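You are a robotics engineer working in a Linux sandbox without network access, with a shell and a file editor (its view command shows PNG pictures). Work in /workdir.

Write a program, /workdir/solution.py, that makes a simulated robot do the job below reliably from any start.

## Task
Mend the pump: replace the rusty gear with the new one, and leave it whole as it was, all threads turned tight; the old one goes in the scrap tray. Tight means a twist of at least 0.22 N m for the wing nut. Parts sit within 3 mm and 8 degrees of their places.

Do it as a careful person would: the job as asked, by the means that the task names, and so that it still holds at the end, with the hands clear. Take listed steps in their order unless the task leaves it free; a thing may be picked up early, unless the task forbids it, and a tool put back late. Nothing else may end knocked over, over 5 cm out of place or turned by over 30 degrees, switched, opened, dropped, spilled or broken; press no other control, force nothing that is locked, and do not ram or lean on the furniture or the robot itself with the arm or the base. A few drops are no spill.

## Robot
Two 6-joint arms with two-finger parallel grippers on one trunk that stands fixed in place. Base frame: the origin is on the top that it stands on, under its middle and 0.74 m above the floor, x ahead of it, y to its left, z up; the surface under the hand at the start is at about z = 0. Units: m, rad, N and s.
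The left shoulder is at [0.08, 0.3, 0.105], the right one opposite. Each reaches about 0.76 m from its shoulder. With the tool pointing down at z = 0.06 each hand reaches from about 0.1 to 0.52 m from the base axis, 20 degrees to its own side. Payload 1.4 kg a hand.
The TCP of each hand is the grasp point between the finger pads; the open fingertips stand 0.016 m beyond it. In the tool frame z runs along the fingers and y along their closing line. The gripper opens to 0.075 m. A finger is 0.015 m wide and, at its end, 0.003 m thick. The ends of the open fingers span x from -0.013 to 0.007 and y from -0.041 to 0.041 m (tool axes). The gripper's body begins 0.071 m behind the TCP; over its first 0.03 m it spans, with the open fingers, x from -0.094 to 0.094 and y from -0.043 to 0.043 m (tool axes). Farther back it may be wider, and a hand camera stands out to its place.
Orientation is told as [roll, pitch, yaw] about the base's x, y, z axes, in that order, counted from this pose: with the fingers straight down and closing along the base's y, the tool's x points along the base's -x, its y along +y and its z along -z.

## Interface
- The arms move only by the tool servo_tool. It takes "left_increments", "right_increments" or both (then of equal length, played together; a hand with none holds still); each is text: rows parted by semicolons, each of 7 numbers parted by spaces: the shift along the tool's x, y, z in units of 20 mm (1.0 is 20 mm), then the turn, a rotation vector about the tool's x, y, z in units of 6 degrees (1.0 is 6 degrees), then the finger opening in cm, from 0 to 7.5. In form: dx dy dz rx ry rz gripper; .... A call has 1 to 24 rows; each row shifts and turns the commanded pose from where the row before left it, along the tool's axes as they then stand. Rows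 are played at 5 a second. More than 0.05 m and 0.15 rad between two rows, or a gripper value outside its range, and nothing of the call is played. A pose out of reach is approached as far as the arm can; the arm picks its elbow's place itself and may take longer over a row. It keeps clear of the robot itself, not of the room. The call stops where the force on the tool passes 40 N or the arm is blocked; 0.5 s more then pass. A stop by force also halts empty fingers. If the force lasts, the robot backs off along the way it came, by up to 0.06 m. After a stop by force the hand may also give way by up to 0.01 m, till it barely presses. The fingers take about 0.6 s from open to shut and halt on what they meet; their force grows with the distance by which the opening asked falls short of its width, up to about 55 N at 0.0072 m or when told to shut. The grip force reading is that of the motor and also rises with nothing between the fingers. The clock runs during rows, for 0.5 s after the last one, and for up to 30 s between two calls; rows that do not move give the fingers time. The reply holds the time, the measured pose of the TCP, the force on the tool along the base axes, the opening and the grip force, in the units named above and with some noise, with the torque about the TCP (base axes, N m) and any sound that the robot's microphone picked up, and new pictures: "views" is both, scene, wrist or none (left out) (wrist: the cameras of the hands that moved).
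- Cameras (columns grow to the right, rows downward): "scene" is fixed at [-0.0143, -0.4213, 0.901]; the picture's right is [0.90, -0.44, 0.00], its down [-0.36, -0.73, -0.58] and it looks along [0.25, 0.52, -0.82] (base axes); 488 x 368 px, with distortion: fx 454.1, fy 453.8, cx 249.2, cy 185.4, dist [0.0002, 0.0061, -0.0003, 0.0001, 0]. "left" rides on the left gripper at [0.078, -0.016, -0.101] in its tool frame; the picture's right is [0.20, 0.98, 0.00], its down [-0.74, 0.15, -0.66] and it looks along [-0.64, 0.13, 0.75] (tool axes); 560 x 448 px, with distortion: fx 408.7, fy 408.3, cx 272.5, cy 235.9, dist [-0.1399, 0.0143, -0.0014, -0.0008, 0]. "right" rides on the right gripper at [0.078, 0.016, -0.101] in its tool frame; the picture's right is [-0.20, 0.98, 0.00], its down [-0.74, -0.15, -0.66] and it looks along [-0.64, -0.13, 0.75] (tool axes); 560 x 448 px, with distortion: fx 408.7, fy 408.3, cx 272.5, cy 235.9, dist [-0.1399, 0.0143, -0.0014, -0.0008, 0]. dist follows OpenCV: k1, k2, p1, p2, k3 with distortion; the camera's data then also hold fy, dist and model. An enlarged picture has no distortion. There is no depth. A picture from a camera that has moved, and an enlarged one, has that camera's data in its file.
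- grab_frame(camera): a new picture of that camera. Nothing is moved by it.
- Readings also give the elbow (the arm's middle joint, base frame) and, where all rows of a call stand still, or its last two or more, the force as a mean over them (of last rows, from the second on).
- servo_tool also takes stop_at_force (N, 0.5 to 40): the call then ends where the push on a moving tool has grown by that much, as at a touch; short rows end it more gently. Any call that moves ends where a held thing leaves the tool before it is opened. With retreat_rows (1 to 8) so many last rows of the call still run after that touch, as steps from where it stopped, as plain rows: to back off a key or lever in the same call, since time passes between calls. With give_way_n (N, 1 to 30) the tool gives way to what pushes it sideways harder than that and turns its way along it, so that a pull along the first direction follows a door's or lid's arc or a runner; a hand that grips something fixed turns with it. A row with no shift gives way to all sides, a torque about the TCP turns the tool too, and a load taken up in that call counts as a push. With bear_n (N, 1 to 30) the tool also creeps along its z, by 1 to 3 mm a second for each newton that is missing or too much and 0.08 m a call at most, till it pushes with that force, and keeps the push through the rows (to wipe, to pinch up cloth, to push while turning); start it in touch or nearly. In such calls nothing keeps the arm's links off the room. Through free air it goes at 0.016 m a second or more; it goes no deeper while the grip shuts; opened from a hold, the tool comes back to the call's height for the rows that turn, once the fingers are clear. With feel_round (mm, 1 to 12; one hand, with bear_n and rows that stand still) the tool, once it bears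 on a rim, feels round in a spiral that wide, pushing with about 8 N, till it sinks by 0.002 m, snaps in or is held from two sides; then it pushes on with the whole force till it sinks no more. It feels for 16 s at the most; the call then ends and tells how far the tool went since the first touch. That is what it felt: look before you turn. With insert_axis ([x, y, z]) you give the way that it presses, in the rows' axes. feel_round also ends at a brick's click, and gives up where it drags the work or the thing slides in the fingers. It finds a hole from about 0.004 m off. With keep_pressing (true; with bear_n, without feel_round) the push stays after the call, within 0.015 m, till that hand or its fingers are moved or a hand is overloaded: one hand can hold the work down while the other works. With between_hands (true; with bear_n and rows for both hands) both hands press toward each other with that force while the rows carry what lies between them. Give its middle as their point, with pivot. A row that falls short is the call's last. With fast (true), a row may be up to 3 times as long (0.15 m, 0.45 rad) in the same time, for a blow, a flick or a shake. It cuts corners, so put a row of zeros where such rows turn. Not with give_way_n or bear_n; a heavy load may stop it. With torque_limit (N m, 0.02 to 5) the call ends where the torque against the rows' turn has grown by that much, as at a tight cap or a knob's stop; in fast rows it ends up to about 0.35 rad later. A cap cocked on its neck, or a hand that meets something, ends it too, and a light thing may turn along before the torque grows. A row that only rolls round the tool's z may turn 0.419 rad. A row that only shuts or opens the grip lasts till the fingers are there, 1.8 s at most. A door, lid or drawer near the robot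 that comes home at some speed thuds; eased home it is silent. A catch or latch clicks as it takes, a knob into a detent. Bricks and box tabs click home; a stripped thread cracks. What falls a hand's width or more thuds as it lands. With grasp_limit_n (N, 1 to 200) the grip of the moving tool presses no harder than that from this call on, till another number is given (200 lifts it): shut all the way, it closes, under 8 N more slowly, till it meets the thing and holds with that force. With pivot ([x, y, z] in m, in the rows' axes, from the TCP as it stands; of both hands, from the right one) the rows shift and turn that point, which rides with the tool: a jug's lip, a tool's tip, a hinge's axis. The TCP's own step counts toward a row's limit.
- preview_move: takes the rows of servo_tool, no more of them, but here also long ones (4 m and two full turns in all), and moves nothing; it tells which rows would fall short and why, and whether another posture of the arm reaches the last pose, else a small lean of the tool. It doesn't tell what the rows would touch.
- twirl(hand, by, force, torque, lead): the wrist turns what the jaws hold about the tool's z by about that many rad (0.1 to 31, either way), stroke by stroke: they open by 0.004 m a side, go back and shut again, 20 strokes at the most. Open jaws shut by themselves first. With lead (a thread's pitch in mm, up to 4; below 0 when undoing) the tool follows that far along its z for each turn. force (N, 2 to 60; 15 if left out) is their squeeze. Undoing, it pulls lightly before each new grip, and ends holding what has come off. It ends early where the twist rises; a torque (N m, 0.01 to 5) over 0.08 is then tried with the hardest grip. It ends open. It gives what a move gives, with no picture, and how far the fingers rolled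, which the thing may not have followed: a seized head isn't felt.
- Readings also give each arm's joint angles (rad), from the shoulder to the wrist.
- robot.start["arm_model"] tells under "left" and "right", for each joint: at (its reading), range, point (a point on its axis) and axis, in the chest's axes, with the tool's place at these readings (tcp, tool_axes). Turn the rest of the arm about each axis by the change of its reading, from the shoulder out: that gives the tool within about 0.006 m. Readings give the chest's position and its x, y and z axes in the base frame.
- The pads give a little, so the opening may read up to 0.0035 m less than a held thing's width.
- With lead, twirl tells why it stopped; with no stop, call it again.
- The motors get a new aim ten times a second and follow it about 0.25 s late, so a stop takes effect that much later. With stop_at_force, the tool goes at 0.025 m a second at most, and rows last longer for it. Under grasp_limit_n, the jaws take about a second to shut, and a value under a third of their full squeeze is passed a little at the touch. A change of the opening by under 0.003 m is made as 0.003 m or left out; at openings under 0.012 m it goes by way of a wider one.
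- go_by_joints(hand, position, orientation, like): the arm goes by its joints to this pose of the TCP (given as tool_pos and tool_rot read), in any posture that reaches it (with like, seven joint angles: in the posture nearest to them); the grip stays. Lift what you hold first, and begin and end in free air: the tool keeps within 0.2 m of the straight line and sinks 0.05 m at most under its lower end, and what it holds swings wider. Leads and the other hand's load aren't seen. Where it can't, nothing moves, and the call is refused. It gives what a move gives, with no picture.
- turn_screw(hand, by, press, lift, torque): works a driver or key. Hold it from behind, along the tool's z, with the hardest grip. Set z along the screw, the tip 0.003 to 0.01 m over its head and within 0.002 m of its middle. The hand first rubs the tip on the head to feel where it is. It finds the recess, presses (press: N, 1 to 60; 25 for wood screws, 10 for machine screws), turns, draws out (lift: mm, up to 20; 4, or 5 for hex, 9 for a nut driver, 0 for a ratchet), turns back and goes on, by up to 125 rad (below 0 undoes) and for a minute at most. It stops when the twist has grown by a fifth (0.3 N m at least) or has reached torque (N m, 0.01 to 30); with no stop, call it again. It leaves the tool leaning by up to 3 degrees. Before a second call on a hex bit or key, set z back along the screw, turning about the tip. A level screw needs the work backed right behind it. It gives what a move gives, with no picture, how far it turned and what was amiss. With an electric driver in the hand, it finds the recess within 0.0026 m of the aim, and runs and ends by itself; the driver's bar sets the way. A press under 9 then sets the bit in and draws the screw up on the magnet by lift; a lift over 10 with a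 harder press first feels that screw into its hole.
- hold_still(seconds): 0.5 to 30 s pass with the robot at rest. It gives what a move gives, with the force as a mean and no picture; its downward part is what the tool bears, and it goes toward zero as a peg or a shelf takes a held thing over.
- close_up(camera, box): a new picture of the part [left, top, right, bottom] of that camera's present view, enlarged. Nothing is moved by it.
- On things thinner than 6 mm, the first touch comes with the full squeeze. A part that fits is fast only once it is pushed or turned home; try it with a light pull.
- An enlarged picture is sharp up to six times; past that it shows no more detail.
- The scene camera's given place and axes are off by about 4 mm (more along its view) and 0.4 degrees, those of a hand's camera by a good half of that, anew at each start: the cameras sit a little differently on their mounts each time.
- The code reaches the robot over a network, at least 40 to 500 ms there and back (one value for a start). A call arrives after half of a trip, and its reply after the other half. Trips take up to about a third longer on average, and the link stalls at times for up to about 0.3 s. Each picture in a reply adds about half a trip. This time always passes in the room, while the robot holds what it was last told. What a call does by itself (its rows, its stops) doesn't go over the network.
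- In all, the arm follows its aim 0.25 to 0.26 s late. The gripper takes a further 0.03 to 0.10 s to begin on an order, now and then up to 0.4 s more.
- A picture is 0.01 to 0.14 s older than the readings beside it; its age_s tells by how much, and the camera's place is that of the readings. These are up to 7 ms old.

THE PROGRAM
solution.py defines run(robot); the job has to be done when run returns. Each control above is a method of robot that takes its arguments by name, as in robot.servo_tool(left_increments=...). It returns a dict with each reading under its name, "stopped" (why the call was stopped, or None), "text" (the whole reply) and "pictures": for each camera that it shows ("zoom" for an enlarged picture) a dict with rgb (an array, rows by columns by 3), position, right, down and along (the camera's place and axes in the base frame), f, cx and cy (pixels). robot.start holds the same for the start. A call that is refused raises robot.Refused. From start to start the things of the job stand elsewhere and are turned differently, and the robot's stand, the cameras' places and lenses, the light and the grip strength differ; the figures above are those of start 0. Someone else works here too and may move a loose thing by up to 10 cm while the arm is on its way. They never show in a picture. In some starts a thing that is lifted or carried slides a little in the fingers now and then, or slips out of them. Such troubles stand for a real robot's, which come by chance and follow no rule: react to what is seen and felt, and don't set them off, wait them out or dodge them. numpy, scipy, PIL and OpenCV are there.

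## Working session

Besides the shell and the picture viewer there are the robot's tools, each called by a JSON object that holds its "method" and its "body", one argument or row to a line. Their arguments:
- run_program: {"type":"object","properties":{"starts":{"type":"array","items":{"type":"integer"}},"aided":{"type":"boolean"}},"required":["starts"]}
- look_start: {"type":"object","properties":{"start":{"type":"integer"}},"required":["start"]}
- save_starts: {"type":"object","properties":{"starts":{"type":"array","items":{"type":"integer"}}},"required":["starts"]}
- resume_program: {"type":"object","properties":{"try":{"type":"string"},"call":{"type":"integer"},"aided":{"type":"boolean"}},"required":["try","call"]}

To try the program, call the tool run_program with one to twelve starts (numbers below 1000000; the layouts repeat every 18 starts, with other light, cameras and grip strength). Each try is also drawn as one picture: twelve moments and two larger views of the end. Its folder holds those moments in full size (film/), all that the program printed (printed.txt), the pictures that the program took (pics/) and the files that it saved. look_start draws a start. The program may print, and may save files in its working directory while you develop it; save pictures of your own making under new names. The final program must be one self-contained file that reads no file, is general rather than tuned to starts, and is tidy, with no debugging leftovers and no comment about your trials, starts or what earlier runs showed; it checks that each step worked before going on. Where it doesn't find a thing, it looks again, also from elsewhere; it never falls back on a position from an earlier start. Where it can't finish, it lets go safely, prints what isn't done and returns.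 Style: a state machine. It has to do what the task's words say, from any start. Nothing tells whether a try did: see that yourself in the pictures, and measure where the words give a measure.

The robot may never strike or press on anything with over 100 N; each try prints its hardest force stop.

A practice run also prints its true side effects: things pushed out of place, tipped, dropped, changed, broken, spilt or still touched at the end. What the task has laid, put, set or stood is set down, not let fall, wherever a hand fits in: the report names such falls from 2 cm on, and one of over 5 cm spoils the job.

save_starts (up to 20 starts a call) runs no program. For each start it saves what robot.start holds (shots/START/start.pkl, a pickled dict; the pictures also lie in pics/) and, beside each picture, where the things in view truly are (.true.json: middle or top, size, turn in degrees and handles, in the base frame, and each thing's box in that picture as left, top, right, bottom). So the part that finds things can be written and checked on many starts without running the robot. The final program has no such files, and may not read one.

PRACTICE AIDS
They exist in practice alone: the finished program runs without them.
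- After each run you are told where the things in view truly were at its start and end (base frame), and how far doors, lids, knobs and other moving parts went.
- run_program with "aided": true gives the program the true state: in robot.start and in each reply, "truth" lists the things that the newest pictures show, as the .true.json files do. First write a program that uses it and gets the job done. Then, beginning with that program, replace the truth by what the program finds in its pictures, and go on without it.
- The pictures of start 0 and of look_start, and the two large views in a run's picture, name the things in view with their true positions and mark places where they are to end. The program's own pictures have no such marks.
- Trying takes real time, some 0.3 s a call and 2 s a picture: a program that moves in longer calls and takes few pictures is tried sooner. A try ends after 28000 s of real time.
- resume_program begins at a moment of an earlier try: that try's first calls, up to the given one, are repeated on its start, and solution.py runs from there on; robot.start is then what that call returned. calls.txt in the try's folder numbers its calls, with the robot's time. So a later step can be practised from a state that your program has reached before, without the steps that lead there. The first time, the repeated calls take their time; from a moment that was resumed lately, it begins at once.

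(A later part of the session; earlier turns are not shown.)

```bash
cd /workdir && cat src/g_bench.py; cat dev/dbg.py dev/mk.sh dev/sh.sh
```

```text
# ---------------------------------------------------------------- the bench: what is where, and how to move it

class Relief:
    """How high things stand over the table, grown by several margins."""
    MARGINS = np.array([2, 4, 8, 14, 22]) * MM

    def __init__(self, heights):
        self.bare = depth_in(heights == 0)
        self.levels = np.stack([grown(heights, margin) + margin for margin in self.MARGINS], -1)
        self.levels[..., -1] = np.maximum(self.levels[..., -1], 42 * MM)

    def clearance(self, points):
        """The widest margin that these points keep; 0 if they keep none."""
        return np.r_[0, self.MARGINS][(points[:, 2:] > self.levels[cells(points)]).all(0).sum()]


class Move:
    """One part to be taken by a hand with a grip and put on the pump, on the table or in the tray."""

    def __init__(self, part, hand, hold, grip):
        self.part, self.hand, self.hold, self.grip = part, hand, hold, grip
        self.place, self.rest, self.onward = 'table', np.eye(4), hand
        self.goal, self.cost = None, np.inf


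class Bench:
    def __init__(self, hands):
        self.hands = hands
        lying = frame((0, 0, 16.9 * MM), turn((0, np.pi / 2, 0)) @ about_z(TOOTH / 2))
        gear = (IDLER, 17.4, 63), [Hold(12, 25, 49), Hold(12, 25, 54, 6), Hold(35, 52, 29, 9)]
        rusty = gear_model(RUST, (75, 38, 12))
        self.old = Part('rusty gear', rusty, (RUST, 34, 32, TOOTH), *gear, [(lying, 2 * np.pi, rusty)])
        self.new = Part('new gear', gear_model(GREY, MIRRORED), (GREY, 34, 32, TOOTH), *gear,
                        [(lying, 2 * np.pi, gear_model(MIRRORED, STEEL))])
        self.plate = Part('wear plate', plate_model(), (ORANGE, 100, 8, np.pi), (0, 55, 109), [Hold(56, 75, 6.8)], sag=4)
        self.cover = Part('cover', cover_model(), (ALLOY, 100, 22, 2 * np.pi), (0, 63, 109), [Hold(56, 75, 9)], sag=5)
        self.washers = [Part('washer', washer_model(), ((35, 37, 48), 22, 6, 0), (x, 85, 109), [Hold(22, 40, 6.8)]) for x in STUDS]
        self.nuts = [Part('wing nut', nut_model(), (BRASS, 24, 10, np.pi), (x, 93, 109), [Hold(16, 48, 7)]) for x in STUDS]
        self.new.place = 'table'
        self.stack = [self.plate, self.cover, *self.washers, *self.nuts]
        self.parts = [self.old, self.new, *self.stack]
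        self.tight = set()
        self.tray = Thing('scrap tray', tray_model(), (YELLOW, 120, 20, np.pi))
        self.casing = body_model()
        self.pump = Thing('pump', self.landmark(), (RED, 110, 35, 2 * np.pi))
        self.drive_teeth = [prism.moved(flat(0, 0, 17.4 * MM)) for prism in gear_model((35, 38, 55), (14, 8, 10))]
        self.drive_phase = 0.0
        self.free = np.zeros(GRID.shape[:2], bool)

    def firm(self):
        """The parts on the pump that look the same each time."""
        return [part for part in (self.plate, self.cover, *self.washers) if part.place == 'pump']

    def landmark(self):
        return self.casing + [prism.moved(part.seat) for part in self.firm() for prism in part.rests[0][2]]

    def bodies(self, *without):
        """Models and poses of all that is known."""
        known = [(thing.model_at(thing.pose), thing.pose) for thing in (self.tray, *self.parts)
                 if thing.pose is not None and thing not in without]
        return known + ([] if self.pump in without or self.pump.pose is None else [(self.casing, self.pump.pose)])

    def seat(self, part):
        return self.pump.pose @ part.seat

    def sight(self, hand):
        """Set a hand's errors right by its view of the pump."""
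        return hand.sight(self.landmark(), self.pump.pose, self.bodies(self.pump, *self.firm()))

    def note_table(self, view):
        tones, seen = unfold(view, 0, self.bodies())
        self.free |= seen & is_table(tones)

    def find(self, thing, views, doubted=()):
        """Look for a loose thing, first of all on open table and not near the doubted places."""
        likely = 0.15 + 0.85 * (thing is self.tray or depth_in(grown(self.free, 15 * MM) > 0) > 15 * MM)
        for place in doubted:
            likely = likely * (np.linalg.norm(GRID - place * (1, 1, 0), axis=-1) > 20 * MM)
        thing.pose = thing.seek(views, self.bodies(thing), likely)
        if thing.pose is not None and thing.last_pose is not None and thing.period == np.pi:
            if abs(wrap(yaw_of(thing.pose) - yaw_of(thing.last_pose))) > np.pi / 2:
                thing.pose = thing.pose @ flat(0, 0, 0, np.pi)
        return thing.pose is not None

    def heights(self, bodies):
        heights = np.zeros(GRID.shape[:2], np.float32)
        solids = [apply(pose, np.vstack([prism.low, prism.high])) for model, pose in bodies for prism in model]
        for corners in sorted(solids, key=lambda corners: corners[:, 2].max()):
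            outline = cv2.convexHull(np.stack(cells(corners)[::-1], -1).astype(np.int32))
            cv2.fillConvexPoly(heights, outline, float(corners[:, 2].max()))
        return heights

    def relief(self, *without):
        """Known things as they are. Where the table was never seen, something stands that is taller the wider it is."""
        standing = [part for part in self.parts if part.place == 'hand']
        self.free |= grown(self.heights(self.bodies(*standing)), 12 * MM) > 0
        depth = depth_in(grown(depth_in(~self.free) > 10 * MM, 15 * MM) > 0)
        robot = [([solid(disc(0, 0, 48), 0, 80, BLACK), solid(disc(0, 0, 30), 0, 500, BLACK)], np.eye(4))]
        robot += [([solid(disc(0, 0, 60), 0, 130, BLACK)], frame(hand.chain.base)) for hand in self.hands]
        unknown = np.where(depth > 0, np.clip(2.2 * depth - 30 * MM, 30 * MM, 0.3), 0)
        return Relief(np.maximum(self.heights(self.bodies(*without, *standing) + robot), unknown))

    # ---- planning

    def way_out(self, move, pose, place):
        """The tool's poses from where a part stands at that place till it is clear of it."""
        part = move.part
        rise = {'pump': part.clear + 3 * MM - pose[2, 3], 'tray': 45 * MM, 'table': 25 * MM}[place]
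        poses = [pose @ move.grip, shifted(pose, UP * (rise + part.sag)) @ move.grip]
        if place == 'pump' and part in self.nuts:
            first = move.hand.chain.bearing(pose[:3, 3]) - heading(poses[0])
            poses[1:] = [nudged(poses[0], np.r_[UP * z, UP * (first + angle * DEG)], pose[:3, 3])
                         for angle, z in ((-90, 8 * MM), (-45, 8 * MM), (0, 8 * MM), (45, 8 * MM), (90, rise))]
        return poses

    def strain(self, move, pose, place, relief):
        """How awkward it is to take or put a part at this pose; inf if it can't be done."""
        poses, points = self.way_out(move, pose, place), hand_shell(move.hold.opening)
        angles = move.hand.angles_for(poses[0])
        if move.hand.chain.slack(angles) < 0.05 or not relief.clearance(apply(poses[0], points)):
            return np.inf
        room, roomy = move.hand.room(*poses), relief.clearance(apply(shifted(poses[0], UP * 12 * MM), points))
        lean = np.pi - tilt_of(poses[0])
        return np.inf if room < 0.05 else 0.04 / room + 3 * lean + 0.2 * angles[5] ** 2 + 3 * MM / max(roomy, MM)

    def spots(self, move, relief):
        """Places for a part, each with its cost, the cheapest first."""
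        part = move.part
        if move.place == 'pump':
            return [(0.0, self.seat(part)[:3, 3])]
        if move.place == 'tray':
            return [(abs(x) * 10, apply(self.tray.pose, (x, 0, 4 * MM))) for x in (0, -0.025, 0.025)]
        points = GRID[::8, ::8][relief.bare[::8, ::8] > 28 * MM + np.ptp(part.shell[:, 1]) / 2]
        costs = 2 * np.linalg.norm(points - part.pose[:3, 3] * (1, 1, 0), axis=1)
        for hand in (move.hand, move.onward):
            out = points - hand.chain.base
            costs += 8 * np.maximum(np.abs(np.linalg.norm(out, axis=1) - 0.28) - 0.06, 0) + 20 * np.maximum(0.06 - out[:, 0], 0)
        return [(costs[i], points[i]) for i in np.argsort(costs)[:60]]

    def poses_at(self, move, point):
        """A part's poses at a point that leave the hand turned this way or that."""
        part, bearing = move.part, move.hand.chain.bearing(point)
        facing = bearing - heading(move.rest @ move.grip)
        if move.place == 'table' and tilt_of(move.rest) > 30 * DEG:
            # A gear is best stood up from its side, with its long end a little toward the arm.
            yaws = bearing + np.array([-150, -120, 120, 150]) * DEG - np.arctan2(move.rest[1, 2], move.rest[0, 2])
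        elif move.place != 'pump':
            yaws = facing + np.arange(-105, 106, 35) * DEG
        elif part in self.nuts:
            yaws = [facing + np.pi / 2]
        elif part.round:
            yaws = facing + np.arange(-108, 109, 18) * DEG
            yaws = self.meshing(yaws) if part is self.new else yaws
        else:
            yaws = [yaw_of(self.pump.pose)]
        return [frame(point, about_z(yaw)) @ move.rest for yaw in yaws]

    def meshing(self, yaw):
        """The nearest turn of the idler at which its teeth go between those of the drive gear."""
        return yaw + wrap(yaw_of(self.pump.pose) + TOOTH / 2 - self.drive_phase - yaw, TOOTH)

    def aim(self, move, relief):
        """Choose where a move is to end; tells whether there is such a place."""
        move.goal, move.cost, found = None, np.inf, 0
        for cost, point in self.spots(move, relief):
            poses = [pose for pose in self.poses_at(move, point)
                     if move.place != 'table' or relief.bare[cells(apply(pose, move.part.shell))].min() > 26 * MM]
            costs = [cost + self.strain(move, pose, move.place, relief) for pose in poses]
            if min(costs, default=np.inf) < move.cost:
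                move.goal, move.cost = poses[int(np.argmin(costs))], min(costs)
            found += move.goal is not None
            if found > 5:
                break
        return move.goal is not None

    def picks(self, part, relief):
        """The easiest move of each kind that takes a part from where it is, with its cost."""
        picks = {}
        for hand, (kind, hold, grip) in itertools.product(self.hands, part.grips()):
            move = Move(part, hand, hold, grip)
            cost = self.strain(move, part.pose, part.place, relief)
            if cost < picks.get((hand, kind), (np.inf,))[0]:
                points = apply(grip, hand_shell(hold.thickness + 2 * MM))
                if all(prism.clearance(points).min() > 0 for prism in part.rests[0][2]):
                    picks[hand, kind] = cost, move
        return sorted(picks.values(), key=lambda pick: pick[0])

    def plan(self, part, place):
        """The least awkward move that brings a part to a place or, where none does, nearer to it by way of the table."""
        relief, upright = self.relief(part), np.eye(4)
        picks = self.picks(part, relief)
        as_it_is = shifted(part.pose, -apply(part.pose, part.middle) * (1, 1, 0)) if part.lying else upright
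        ways = [(place, as_it_is)] if place == 'tray' or not part.lying else []
        ways += [('table', upright)] + [('table', as_it_is)] * part.lying
        target = (self.tray.pose if place == 'tray' else self.seat(part))[:3, 3]
        for way, rest in ways:
            best, least = None, np.inf
            for cost, move in picks:
                move.place, move.rest = way, rest
                if way != place:
                    move.onward = min(self.hands, key=lambda hand: norm(target - hand.chain.base))
                if cost < least - 0.3 and (rest @ move.grip)[2, 2] < -0.4 and self.aim(move, relief) and cost + move.cost < least:
                    best, least = move, cost + move.cost
            if best:
                return best
        return None

    def route(self, hand, end, points):
        """Rows of joint angles to the end posture, as low as leaves room for the hand and its load; None if none does."""
        relief, start, best, least = self.relief(), hand.aimed, None, np.inf
        for height in np.arange(0.03, 0.24, 0.025):
            stops = [start, hand.raised(start, height), hand.raised(end, height), end]
            way = [angles for a, b in zip(stops, stops[1:]) if norm(a - b) > 1e-6 for angles in hand.sweep(a, b) + [b]] or [end]
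            poses = [hand.pose_at(a + (b - a) * share) for a, b in zip([start] + way, way) for share in (0, 1 / 3, 2 / 3)]
            poses.append(hand.pose_at(end))
            kept = np.array([relief.clearance(apply(pose, points)) for pose in poses])
            travelled = np.r_[0, np.cumsum([norm(gap(a, b) * (1, 1, 1, 0.05, 0.05, 0.05)) for a, b in zip(poses, poses[1:])])]
            wanted = np.minimum(kept[0] + 0.3 * travelled, kept[-1] + 0.3 * (travelled[-1] - travelled))
            wanted = np.r_[0, relief.MARGINS][np.searchsorted(relief.MARGINS, wanted, 'right')]
            lack = np.maximum(wanted - kept, 0) / np.maximum(kept, MM)
            if (kept >= np.minimum(wanted, 4 * MM)).all() and lack.sum() + height < least:
                best, least = way, lack.sum() + height
            if best and least < 0.3:
                break
        return best


import pickle, builtins
np.set_printoptions(precision=4, suppress=True, linewidth=170)
LOG=[]; _f=open('log.txt','w')
def log(*a): builtins.print(*a,file=_f,flush=True)
def save(): pickle.dump(LOG,open('log.pkl','wb'))
def mmd(v): return np.round(np.asarray(v)*([1e3]*3+[1/DEG]*3)[:len(v)],1)
def show(T): return '%s y%.1f t%.1f'%(mmd(T[:3,3]),yaw_of(T)/DEG,np.arccos(abs(T[2,2]).clip(0,1))/DEG)
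NCALL=[0]
class Spy:
    def __init__(s,robot): s.r=robot; s.start=robot.start; s.Refused=robot.Refused; s.last=robot.start
    def __getattr__(s,name):
        def call(**kw):
            NCALL[0]+=1; r=getattr(s.r,name)(**kw); s.last=r
            if 'truth' in r: s.truth=r['truth']
            return r
        return call
_play=Hand.play
def play(s,steps,look=False,**kw):
    o=dict(kw); r=_play(s,steps,look,**kw); L=s.robot.last
    extra=[l for l in L['text'].split('\n') if not l.startswith(('t:','left_','right_','chest','left joints','right joints'))]
    log('#%d %s t=%.1f n%d'%(NCALL[0],s.side[0],L['t'],len(steps)),show(s.pose@frame(R=FINGERS_DOWN)),'F',s.force,'T',s.torque,'w%.1f/%.0f'%(s.width*1e3,s.opening*1e3),o or '',(r or '')[:90],*extra)
    return r
Hand.play=play
_view=Hand.view
def view(s):
    v=_view(s)
    if not(LOG and LOG[-1].get('picture') is s.picture):
        LOG.append(dict(call=NCALL[0],side=s.side,picture=s.picture,pose=s.pose,read=s.read,width=s.width,mount=s.mount,truth=getattr(s.robot,'truth',None)))
    return v
Hand.view=view
_sight=Hand.sight
def sight(s,*a,**k):
    T=s.pose; ok=_sight(s,*a,**k); LOG[-1]['pose']=s.pose; log('   sight',ok,mmd(gap(T,s.pose))); return ok
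Hand.sight=sight
def tr(robot,*names):
    for t in getattr(robot,'truth',[]):
        if t['name'] in names: log('   TRUE',t['name'],t['centre'],t['yaw'],t['tilt'])
def zoom(robot,name,X,half):
    v=View(robot.start['pictures']['scene']); u=v.project(np.array(X))
    r=robot.close_up(camera='scene',box=[int(u[0]-half*1.3),int(u[1]-half),int(u[0]+half*1.3),int(u[1]+half)])
    cv2.imwrite(name+'.png',r['pictures']['zoom']['rgb'][:,:,::-1]); LOG.append(dict(call=NCALL[0],side='zoom',picture=r['pictures']['zoom'],truth=r.get('truth')))
#!/bin/sh
cd /workdir; cat src/[a-y]_*.py dev/dbg.py "$@" > solution.py; python3 -m py_compile solution.py
#!/bin/bash
# sh.sh RUN : compact log
cut -c1-260 /workdir/runs/$1/log.txt | sed "s/  */ /g; s/{'fast': True}/f/; s/stopped in row/stop@/; s/(left hand): //; s/(right hand): //; s/; the commanded.*//; s/the force on the tool changed by as much as was asked/force/; s/stop_at_force/sf/; s/\[ /[/g; s/ \]/]/g" | awk '/^ TRUE/{printf " |%s",substr($0,6);next}/^ sight/{printf " |s%s",substr($0,8);next}{printf "\n%s",$0}'; echo
```

```bash
cd /workdir && cat dev/e8*; ls runs | tail -30; cat tmp/pl.py
```

```text
def run(robot):
    robot=Spy(robot)
    try: go(robot)
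    finally: save()
def go(robot):
    P=flat(.34,.12,0,-np.pi/2); h=Hand(robot,'left')
    parts=dict(plate=[solid(CASE,55,63,BRASS,DULL_BRASS,weight=.5)],cover=[solid(CASE,63,85,ALLOY,DULL_ALLOY),solid(disc(15,0,11.5),85,90,ALLOY,DULL_ALLOY,weight=0), solid(disc(-15,0,11.5),85,90,BLACK)],
        w0=[solid(disc(-62,0,10.6),85,93,BLACK,weight=.5)],w1=[solid(disc(62,0,10.6),85,93,BLACK,weight=.5)])
    def M(): return body_model()+sum(parts.values(),[])
    def sweep(T,g=None,**k):
        q=h.aimed; h.trim=np.zeros(6); h.play([(q,g) for q in h.sweep(q,h.angles_for(T))],**k)
    def up(T,z): return shifted(T,UP*(z-T[2,3]))
    def lean_for(p,yaw,zs):
        for l in (0,3,6,9,12,16,20):
            if h.room(*[tool_pose((*p,z),yaw,l*DEG) for z in zs])>.03: return l*DEG
    def views(tag):
        for p,yaw,l in (((.34,.17,.14),-np.pi/2,5),((.28,.14,.15),-.3,10)):
            sweep(tool_pose(p,yaw,l*DEG),0,look=True); h.sight(M(),P)
        sweep(tool_pose((.24,.24,.16),-.5,5*DEG)); zoom(robot,tag,[.34,.12,.06],34)
    def lay(xy,yaw,G,names):
        T=frame((*xy,G[2,3]),about_z(yaw)@G[:3,:3]); sweep(up(T,.135),look=True); h.view()
        h.move(shifted(T,UP*.008)); h.move(shifted(T,-UP*.006),stride=.002,stop_at_force=3,look=True); h.view(); tr(robot,*names)
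        h.grip(min(h.width+.02,WIDE),3); h.move(up(T,T[2,3]+.03),look=True); h.view(); h.move(up(T,.13),0,look=True); h.view(); tr(robot,*names)
    sweep(tool_pose((.25,.2,.17),-.7,10*DEG),0,look=True); h.sight(M(),P)
    views('z0')
    for k,x in enumerate((-62,62)):
        p=apply(P,(x*MM,0,0))[:2]; b=h.chain.bearing(p); yaw=-np.pi/2
        l=max(lean_for(p,b+a,(.111,.121)) for a in (-1.57,-.8,0,.8,1.57)); log('lean',l/DEG)
        T=tool_pose((*p,.111),yaw,l); sweep(up(T,.14) if h.room(up(T,.14))>0 else tool_pose((*p,.14),yaw,l+.1),.048,look=True); h.sight(M(),P)
        h.move(T); h.settle(T); h.sight(M(),P); h.settle(T)
        turned=0
        for n in range(18):
            a=b+np.pi/2-yaw; z=.111+turned/2/np.pi*1.25e-3
            arc=lambda y0,y1,z0,z1,st: [tool_pose((*p,z0+(z1-z0)*u),y0+(y1-y0)*u,l) for u in np.linspace(0,1,int(abs(y1-y0)/st)+2)[1:]]
            z1=z+a/2/np.pi*1.25e-3
            h.play([(None,.012)]*3+h.steps(arc(yaw,yaw+a,z,z1,.3 if n else .12)),fast=True); turned+=a; yaw+=a
            if n%4==0 or n>10: h.view(); tr(robot,'wing nut')
            if turned>12.4*np.pi:
                T=h.goal
                if not h.move(shifted(T,UP*.008),stride=.002,stop_at_force=4): break
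                h.move(T)
            h.play([(None,.048)]*2+h.steps(arc(yaw,yaw-np.pi,z1,z1,.36)),fast=True); yaw-=np.pi
        h.view(); tr(robot,'wing nut')
        lay((.2+.06*k,.42),-.2-yaw,tool_pose((0,0,.018),yaw,l),['wing nut'])
    for k,x in enumerate((-62,62)):
        p=apply(P,(x*MM,0,0))[:2]; yaw=h.chain.bearing(p); l=lean_for(p,yaw,(.1,.13)); T=tool_pose((*p,.1025),yaw,l)
        sweep(up(T,.13),.04,look=True); h.sight(M(),P); h.move(T); h.settle(T); h.view()
        h.grip(.018,3,look=True); h.view(); h.move(up(T,.13),stride=.005,look=True); h.view(); del parts['w%d'%k]
        lay((.32+.06*k,.42),.3-yaw,shifted(T,-UP*.085),['thick washer'])
    views('z1')
    for name,z,spot,zb in (('cover',.083,(.36,.31),.063),('plate',.0725,(.25,.31),.055)):
        p=(.34,.12); yaw=-np.pi/2; l=lean_for(p,yaw,(z,.14)); T=tool_pose((*p,z),yaw,l)
        sweep(up(T,.14),WIDE,look=True); h.sight(M(),P); h.move(up(T,.11),look=True); h.sight(M(),P); h.settle(up(T,.11)); h.move(T,stride=.006,stop_at_force=8); h.settle(T); h.view()
        h.grip(0,3,look=True); h.view(); del parts[name]
        h.move(up(T,z+.015),stride=.003,look=True); h.view(); h.move(up(T,.14),stride=.004,look=True); h.view(); tr(robot,'pump cover','wear plate','drive gear'); zoom(robot,'zh'+name,[.34,.12,.09],34)
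        h.move(shifted(up(T,.14),(-.055,0,0)),look=True); h.view()
        lay(spot,0,shifted(T,-UP*zb),['pump cover','wear plate'])
        views('z'+name)
    p=apply(P,(15*MM,0,0))[:2]; T=tool_pose((*p,.077),0,0)
    sweep(up(T,.13),.03,look=True); h.sight(M(),P); h.move(up(T,.105),look=True); h.sight(M(),P); h.move(T,.024,stride=.005,stop_at_force=8); h.settle(T); h.view()
    h.grip(0,3,look=True); h.view(); h.move(up(T,.1),stride=.003,look=True); h.view(); h.move(up(T,.135),stride=.004,look=True); h.view(); zoom(robot,'zg',[.34,.12,.08],30)
    for t in robot.truth: log(t)
    lay((.17,.17),-.8,shifted(T,-UP*.017),['rusty gear','old gear'])
    views('zopen')
    sweep(tool_pose((.34,.12,.11),-np.pi/2,0),0,look=True); h.sight(M(),P)
002_start1
003_start13
004_start1
005_start1
005_start19
006_start1
007_start1
008_start1
009_start1
010_start36
010_start38
010_start39
010_start41
010_start42
010_start44
010_start45
010_start48
010_start49
010_start50
010_start51
010_start53
011_start43
012_start43
013_start43
exec(open('/workdir/dev/dv.py').read())
class Fake:
    def __init__(s,start): s.start=start
def show(T): return '(%.0f %.0f %.0f)'%tuple(T[:3,3]*1e3)
def layout(k):
    """bench from truth; free map from boxes"""
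    S=pickle.load(open(f'shots/{k}/start.pkl','rb')); tt={}
    for f in glob.glob(f'shots/{k}/pics/*.true.json'):
        for t in json.load(open(f))['things']: tt[t['name']]=t
    hands=[Hand(Fake(S),s) for s in ('right','left')]; B=Bench(hands)
    for h in hands: h.errors[:]=0
    c=tt['pump cover']; B.pump.pose=flat(*c['centre'][:2],0,c['yaw']*DEG)
    for p in B.parts: p.pose=B.seat(p)
    G={0:(.066,-.141),1:(.252,.019),2:(.305,-.041),3:(.186,.187),4:(.161,.139),5:(.172,.055),6:(.435,.035),7:(.163,.101),8:(.22,.186),9:(.348,.054),10:(.175,.214),11:(.202,-.006),12:(.37,-.225),13:(.429,.023),14:(.297,-.082),15:(.093,.064),16:(.105,.079),17:(.385,-.01)}[k]
    B.new.pose=flat(*G,0,.3)
    if k==2:
        r=B.new.rests[1][0]; B.new.pose=flat(*G,0,GY)@shifted(r,-apply(r,B.new.middle)*(1,1,0))
    t=tt['scrap tray']; B.tray.pose=flat(*t['centre'][:2],0,t['yaw']*DEG)
    others=[([solid(box(-t['size'][0]*500,t['size'][0]*500,-t['size'][1]*500,t['size'][1]*500),0,10,BLACK)],flat(*t['centre'][:2],0,t['yaw']*DEG)) for n,t in tt.items() if n in('pump leaflet','gear block','wiper roll')]
    others+=[([solid(box(-35,35,-100,100),0,10,BLACK)],flat(.06,y,0)) for y in (-.3,.3)]
    B.free=(B.heights(others)==0)&(GRID[...,0]>-.06)&(abs(GRID[...,1])<.6)
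    return B,tt
GY=-21*DEG
if __name__=='__main__':
  for k in [int(a) for a in sys.argv[1:]] or range(18):
    B,tt=layout(k); out=[]; t0=time.time()
    for part,place in [(p,'table') for p in B.stack[::-1]]+[(B.old,'tray'),(B.new,'pump')]+[(p,'pump') for p in B.stack]:
        for n in range(4):
            m=B.plan(part,place)
            if m is None: out.append('!!!%s NONE'%part.name); break
            T=part.pose@m.grip; T2=m.goal@m.grip; ch=m.hand.chain
            out.append('%s%s:%s l%.0f h%.0f>%.0f%s'%(part.name.split()[0][:3],'' if m.place==place else '*',m.hand.side[0].upper(),np.arctan2(m.grip[0,2]*m.grip[1,1]-m.grip[1,2]*m.grip[0,1],-m.grip[2,2])/DEG,wrap(heading(T)-ch.bearing(T[:3,3]))/DEG,wrap(heading(T2)-ch.bearing(T2[:3,3]))/DEG,show(m.goal) if m.place=='table' else ''))
            part.pose,part.place=m.goal,m.place
            if m.place==place: break
    print(k,'%.0fs'%(time.time()-t0),' | '.join(out),flush=True)
```

```bash
cd /workdir && cat dev/e7*; cat dev/dv.py; cat dev/mont.py; ls dev tmp; cat tmp/sk.py tmp/sv.py
```

```text
def survey_pose(chain,side,b,r,z,rel,lean):
    s=1 if side=='left' else -1
    b,rel,lean=s*b*DEG,s*rel*DEG,lean*DEG
    return frame(chain.base+[r*np.cos(b),r*np.sin(b),z],about_z(b)@turn((0,-lean,0))@about_z(rel)@FINGERS_DOWN)
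def travel(h,T,g=None,**kw):
    a,b=h.chain.solve(h.read),h.chain.solve(T)
    n=1
    while True:
        ps=[h.chain.forward(a+(b-a)*k/n)[0] for k in range(n+1)]
        ds=np.array([gap(p,q) for p,q in zip(ps,ps[1:])])
        if np.linalg.norm(ds[:,:3],axis=1).max()<.035 and np.linalg.norm(ds[:,3:],axis=1).max()<.14: break
        n+=1
    return h.play(h.rows(ps[1:],g,1,check=False),'travel',**kw)
def run(robot):
    LOG.append(('start','',robot.start))
    import json
    tt=truth(robot.start,'pump cover')
    c=np.array(tt[0]['centre']) if tt else np.array([.34,.12,.07])
    for side in ('right','left'):
        h=V(robot,side)
        d=h.read[:3,3]-h.chain.base; b=np.arctan2(d[1],d[0])
        travel(h,frame(h.chain.base+[.22*np.cos(b),.22*np.sin(b),.19],about_z(b)@turn((0,-.2,0))@FINGERS_DOWN),g=0,views='wrist')
        for p in [(45,.22,.26,88,24),(-15,.22,.21,88,12),(15,.18,.2,-22,12),(-30,.18,.2,-66,12),(-45,.14,.2,-88,24)]:
            travel(h,survey_pose(h.chain,side,*p),views='wrist')
        s=1 if side=='left' else -1
        b=h.chain.bearing(c); r=norm((c-h.chain.base)[:2])
        for db,rr,z,rel,lean in [(0,r-.06,.2,0,15),(8,r-.04,.19,-50,20),(-8,r-.04,.19,50,20),(0,r-.1,.17,0,5)]:
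            T=survey_pose(h.chain,side,s*b/DEG+db,min(rr,.33),z,rel,lean)
            if h.chain.room(T)>0: travel(h,T,views='wrist')
        travel(h,survey_pose(h.chain,side,30,.17,.18,0,5),views='both')
    save()
import pickle, sys, json, glob, time
for _f in sorted(glob.glob('/workdir/src/[a-y]_*.py')): exec(compile(open(_f).read(),_f,'exec'))
sys.path.insert(0,'/workdir/dev')
from mont import mont
np.set_printoptions(precision=4, suppress=True, linewidth=170)
def overlay(view,bodies,s=1,box=None,cols=((0,255,0),(255,0,255),(0,255,255),(255,255,0)),clip=True):
    im=cv2.resize(view.rgb[:,:,::-1],None,fx=s,fy=s,interpolation=cv2.INTER_CUBIC)
    for k,(m,p) in enumerate(bodies):
        o=Outline(view,m,p,bodies[:k]+bodies[k+1:],most=3000,clip=clip)
        for u in o.at(p): cv2.circle(im,tuple(np.round(((u+.5)*s-.5)*16).astype(int)),10,cols[k%len(cols)],-1,cv2.LINE_AA,4)
    if box is not None: im=im[max(0,int(box[1]*s)):int(box[3]*s),max(0,int(box[0]*s)):int(box[2]*s)]
    return im
from scipy.spatial import cKDTree
def calibrate(items,d,free,iters=5,reach=(6,4,3,2.5,2.5),dprior=3.0,verbose=True):
    """items: dicts view, build(d)->model, pose, doubt, pivot, group (shared correction in the model's outer frame), others"""
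    d=dict(d); n=len(free)
    for it in items: it.setdefault('prior',it['pose'].copy())
    for k in range(iters):
        rc=reach[min(k,len(reach)-1)]
        groups={}
        for i,it in enumerate(items): groups.setdefault(it.get('group',i),len(groups))
        N=n+6*len(groups); A=np.zeros((N,N)); b=np.zeros(N); tot=[]; done=set()
        for i,it in enumerate(items):
            v,pose=it['view'],it['pose']; ot=it.get('others',())
            o=Outline(v,it['build'](d),pose,ot,most=5000)
            if len(o)<8: continue
            off,w=o.matches(pose,rc); here=o.at(pose); c=apply(pose,it['pivot'])
            J=np.zeros((len(o),N)); g=n+6*groups[it.get('group',i)]
            for j,st in enumerate(np.eye(6)*1e-5): J[:,g+j]=((o.at(nudged(pose,st,c))-here)*o.normals).sum(1)/1e-5
            key=np.c_[here,o.normals[:,0]**2*8,o.normals[:,0]*o.normals[:,1]*16,o.owner*50,o.points*1500]
            for j,f in enumerate(free):
                e=dict(d); e[f]+=.15; o2=Outline(v,it['build'](e),pose,ot,most=5000); h2=o2.at(pose)
                dist,ix=cKDTree(np.c_[h2,o2.normals[:,0]**2*8,o2.normals[:,0]*o2.normals[:,1]*16,o2.owner*50,o2.points*1500]).query(key)
                nn=unit(o.normals+o2.normals[ix]*np.sign((o.normals*o2.normals[ix]).sum(1))[:,None])
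                x=((h2[ix]-here)*nn).sum(1)/.15; J[:,j]=np.where((dist<6)&(np.abs(x)<8),x,0)
            w=w/(1+(off/(.35*rc))**2)**2/4
            A+=J.T@(J*w[:,None]); b+=J.T@(w*off); tot.append((o.scores([pose],.8)[0],np.sqrt((w*off**2).sum()/w.sum())))
            if g not in done:
                done.add(g); S=np.diag(1/np.array(it['doubt'])**2); A[g:g+6,g:g+6]+=S
                b[g:g+6]+=S@np.r_[apply(it['prior'],it['pivot'])-c,gap(pose,it['prior'])[3:]]
        A[:n,:n]+=np.eye(n)/dprior**2; A+=np.eye(N)*1e-9
        x=np.linalg.solve(A,b)
        for j,f in enumerate(free): d[f]+=np.clip(x[j],-3,3)
        for i,it in enumerate(items):
            g=n+6*groups[it.get('group',i)]; it['pose']=nudged(it['pose'],x[g:g+6],apply(it['pose'],it['pivot']))
        if verbose: print(k,np.mean(tot,0))
    sd=np.sqrt(np.diag(np.linalg.inv(A))[:n])
    print({f:'%.2f+-%.2f'%(d[f],s) for f,s in zip(free,sd)})
    return d
def readT(r,h): return frame(r[h+'_tool_pos'],Rotation.from_euler('xyz',r[h+'_tool_rot']).as_matrix()@FINGERS_DOWN)
import sys,cv2,numpy as np
def mont(ims,cols=3,out='/workdir/tmp/a.png',scale=1.0,labels=None):
    h=max(i.shape[0] for i in ims); w=max(i.shape[1] for i in ims)
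    rows=(len(ims)+cols-1)//cols
    M=np.zeros((rows*h,cols*w,3),np.uint8)
    for k,i in enumerate(ims):
        if i.ndim==2: i=cv2.cvtColor(i.astype(np.uint8),cv2.COLOR_GRAY2BGR)
        i=i.copy()
        if labels: cv2.putText(i,str(labels[k]),(4,16),0,0.55,(0,255,255),1,cv2.LINE_AA)
        M[k//cols*h:k//cols*h+i.shape[0],k%cols*w:k%cols*w+i.shape[1]]=i
    if scale!=1: M=cv2.resize(M,None,fx=scale,fy=scale,interpolation=cv2.INTER_AREA)
    cv2.imwrite(out,M)
if __name__=='__main__':
    fs=sys.argv[3:]
    mont([cv2.imread(f) for f in fs],int(sys.argv[1]),scale=float(sys.argv[2]),labels=[f.split('/')[-1][:-4] for f in fs])
dev:
base0.py
dbg.py
dv.py
e1.py
e2.py
e3.py
e4.py
e5.py
e6.py
e7.py
e8.py
e9.py
hand0.py
hand1.py
kin0.py
mk.sh
mont.py
sh.sh
vis0.py

tmp:
a.png
b.png
cc.py
cg.py
cn.py
e.py
err.pkl
err.py
err2.py
err3.py
err4.py
fing.py
fric.py
gr.py
l.txt
lib13.py
m.py
m0.png
m1.png
m1.py
maps.pkl
o.py
pl.py
pl2.py
prep.py
pump.py
rt.py
sk.py
sv.py
sv2.py
sv36.pkl
sv38.pkl
sv39.pkl
sv41.pkl
sv42.pkl
sv44.pkl
sv45.pkl
sv48.pkl
sv49.pkl
sv50.pkl
sv51.pkl
sv53.pkl
w.py
z.py
exec(open('/workdir/dev/dv.py').read())
def lift(model,T): return [p.moved(T) for p in model]
whole=body_model()+lift(plate_model(),flat(0,0,.055))+lift(cover_model(),flat(0,0,.063))+[p for x in STUDS for p in lift(washer_model(),flat(x*MM,0,.085))]
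pump=Thing('pump',whole,RED,110,35,2*np.pi)
tray=Thing('scrap tray',tray_model(),YELLOW,120,20,np.pi)
gear=Thing('new gear',gear_model((160,158,165),(72,97,82)),(165,163,170),34,32,TOOTH,[(frame((0,0,.0168),ON_SIDE),2*np.pi,gear_model((70,90,85),STEEL))])
if __name__=='__main__':
  for k in range(18):
    S=pickle.load(open(f'shots/{k}/start.pkl','rb')); v=View(S['pictures']['scene']); tt={t['name']:t for t in json.load(open(f'shots/{k}/pics/000_scene.true.json'))['things']}
    out=[]; others=[]
    for th,nm in ((pump,'pump cover'),(tray,'scrap tray'),(gear,'new gear')):
        t=time.time(); f=seek(v,th,others); 
        if f.pose is None: out.append(th.name+' none'); continue
        c=apply(f.pose,th.middle); e=(c-tt[nm]['centre'])[:2]*1e3 if nm in tt else np.array([np.nan]*2)
        out.append('%s %.2f n%d e%s y%.0f %.1fs'%(th.name[-4:],f.score,f.edges,np.round(e),wrap(yaw_of(f.pose)-tt[nm]['yaw']*DEG,th.period)/DEG if nm in tt else np.nan,time.time()-t))
        if f.score>.4: others.append((th.model_at(f.pose),f.pose))
    print(k,*out,sep=' | ')
__name__='x'
exec(open('/workdir/tmp/sk.py').read())
def mk(p,pose,mount,w):
    v=View(p); v.pose=pose@mount; v.hidden[int(.83*v.height):]=True; hide(v,finger_model(w),pose,4); return v
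maps=pickle.load(open('tmp/maps.pkl','rb'))
_spot=spot
def spot(*a,**k):
    f=_spot(*a,**k); tr.append('%.2f/%d'%(f.score,f.edges)); return f
for f,free in zip(sorted(glob.glob('tmp/sv??.pkl')),maps):
    D=pickle.load(open(f,'rb')); pump.pose=D['P']; tt=D['tt']; off=(D['P'][:3,3]-tt['pump cover']['centre'])[:2]
    views=[mk(*x) for x in D['views']]; others=[pump.body]
    region=cv2.morphologyEx(free.astype(np.uint8),cv2.MORPH_CLOSE,np.ones((13,13)))
    for th,lk in ((tray,1.),(gear,.15+.85*region)):
        t=time.time(); tr=[]; fit=seek(views,th,others,lk)
        print(f[6:8],th.name,'%.2f/%d:%.0f'%(fit.score,fit.edges,norm((apply(fit.pose,th.middle)-tt[th.name]['centre'])[:2]-off)*1e3),'%.1fs'%(time.time()-t),*tr,flush=True)
        if fit.score>.45: others.append((th.model_at(fit.pose),fit.pose))
```

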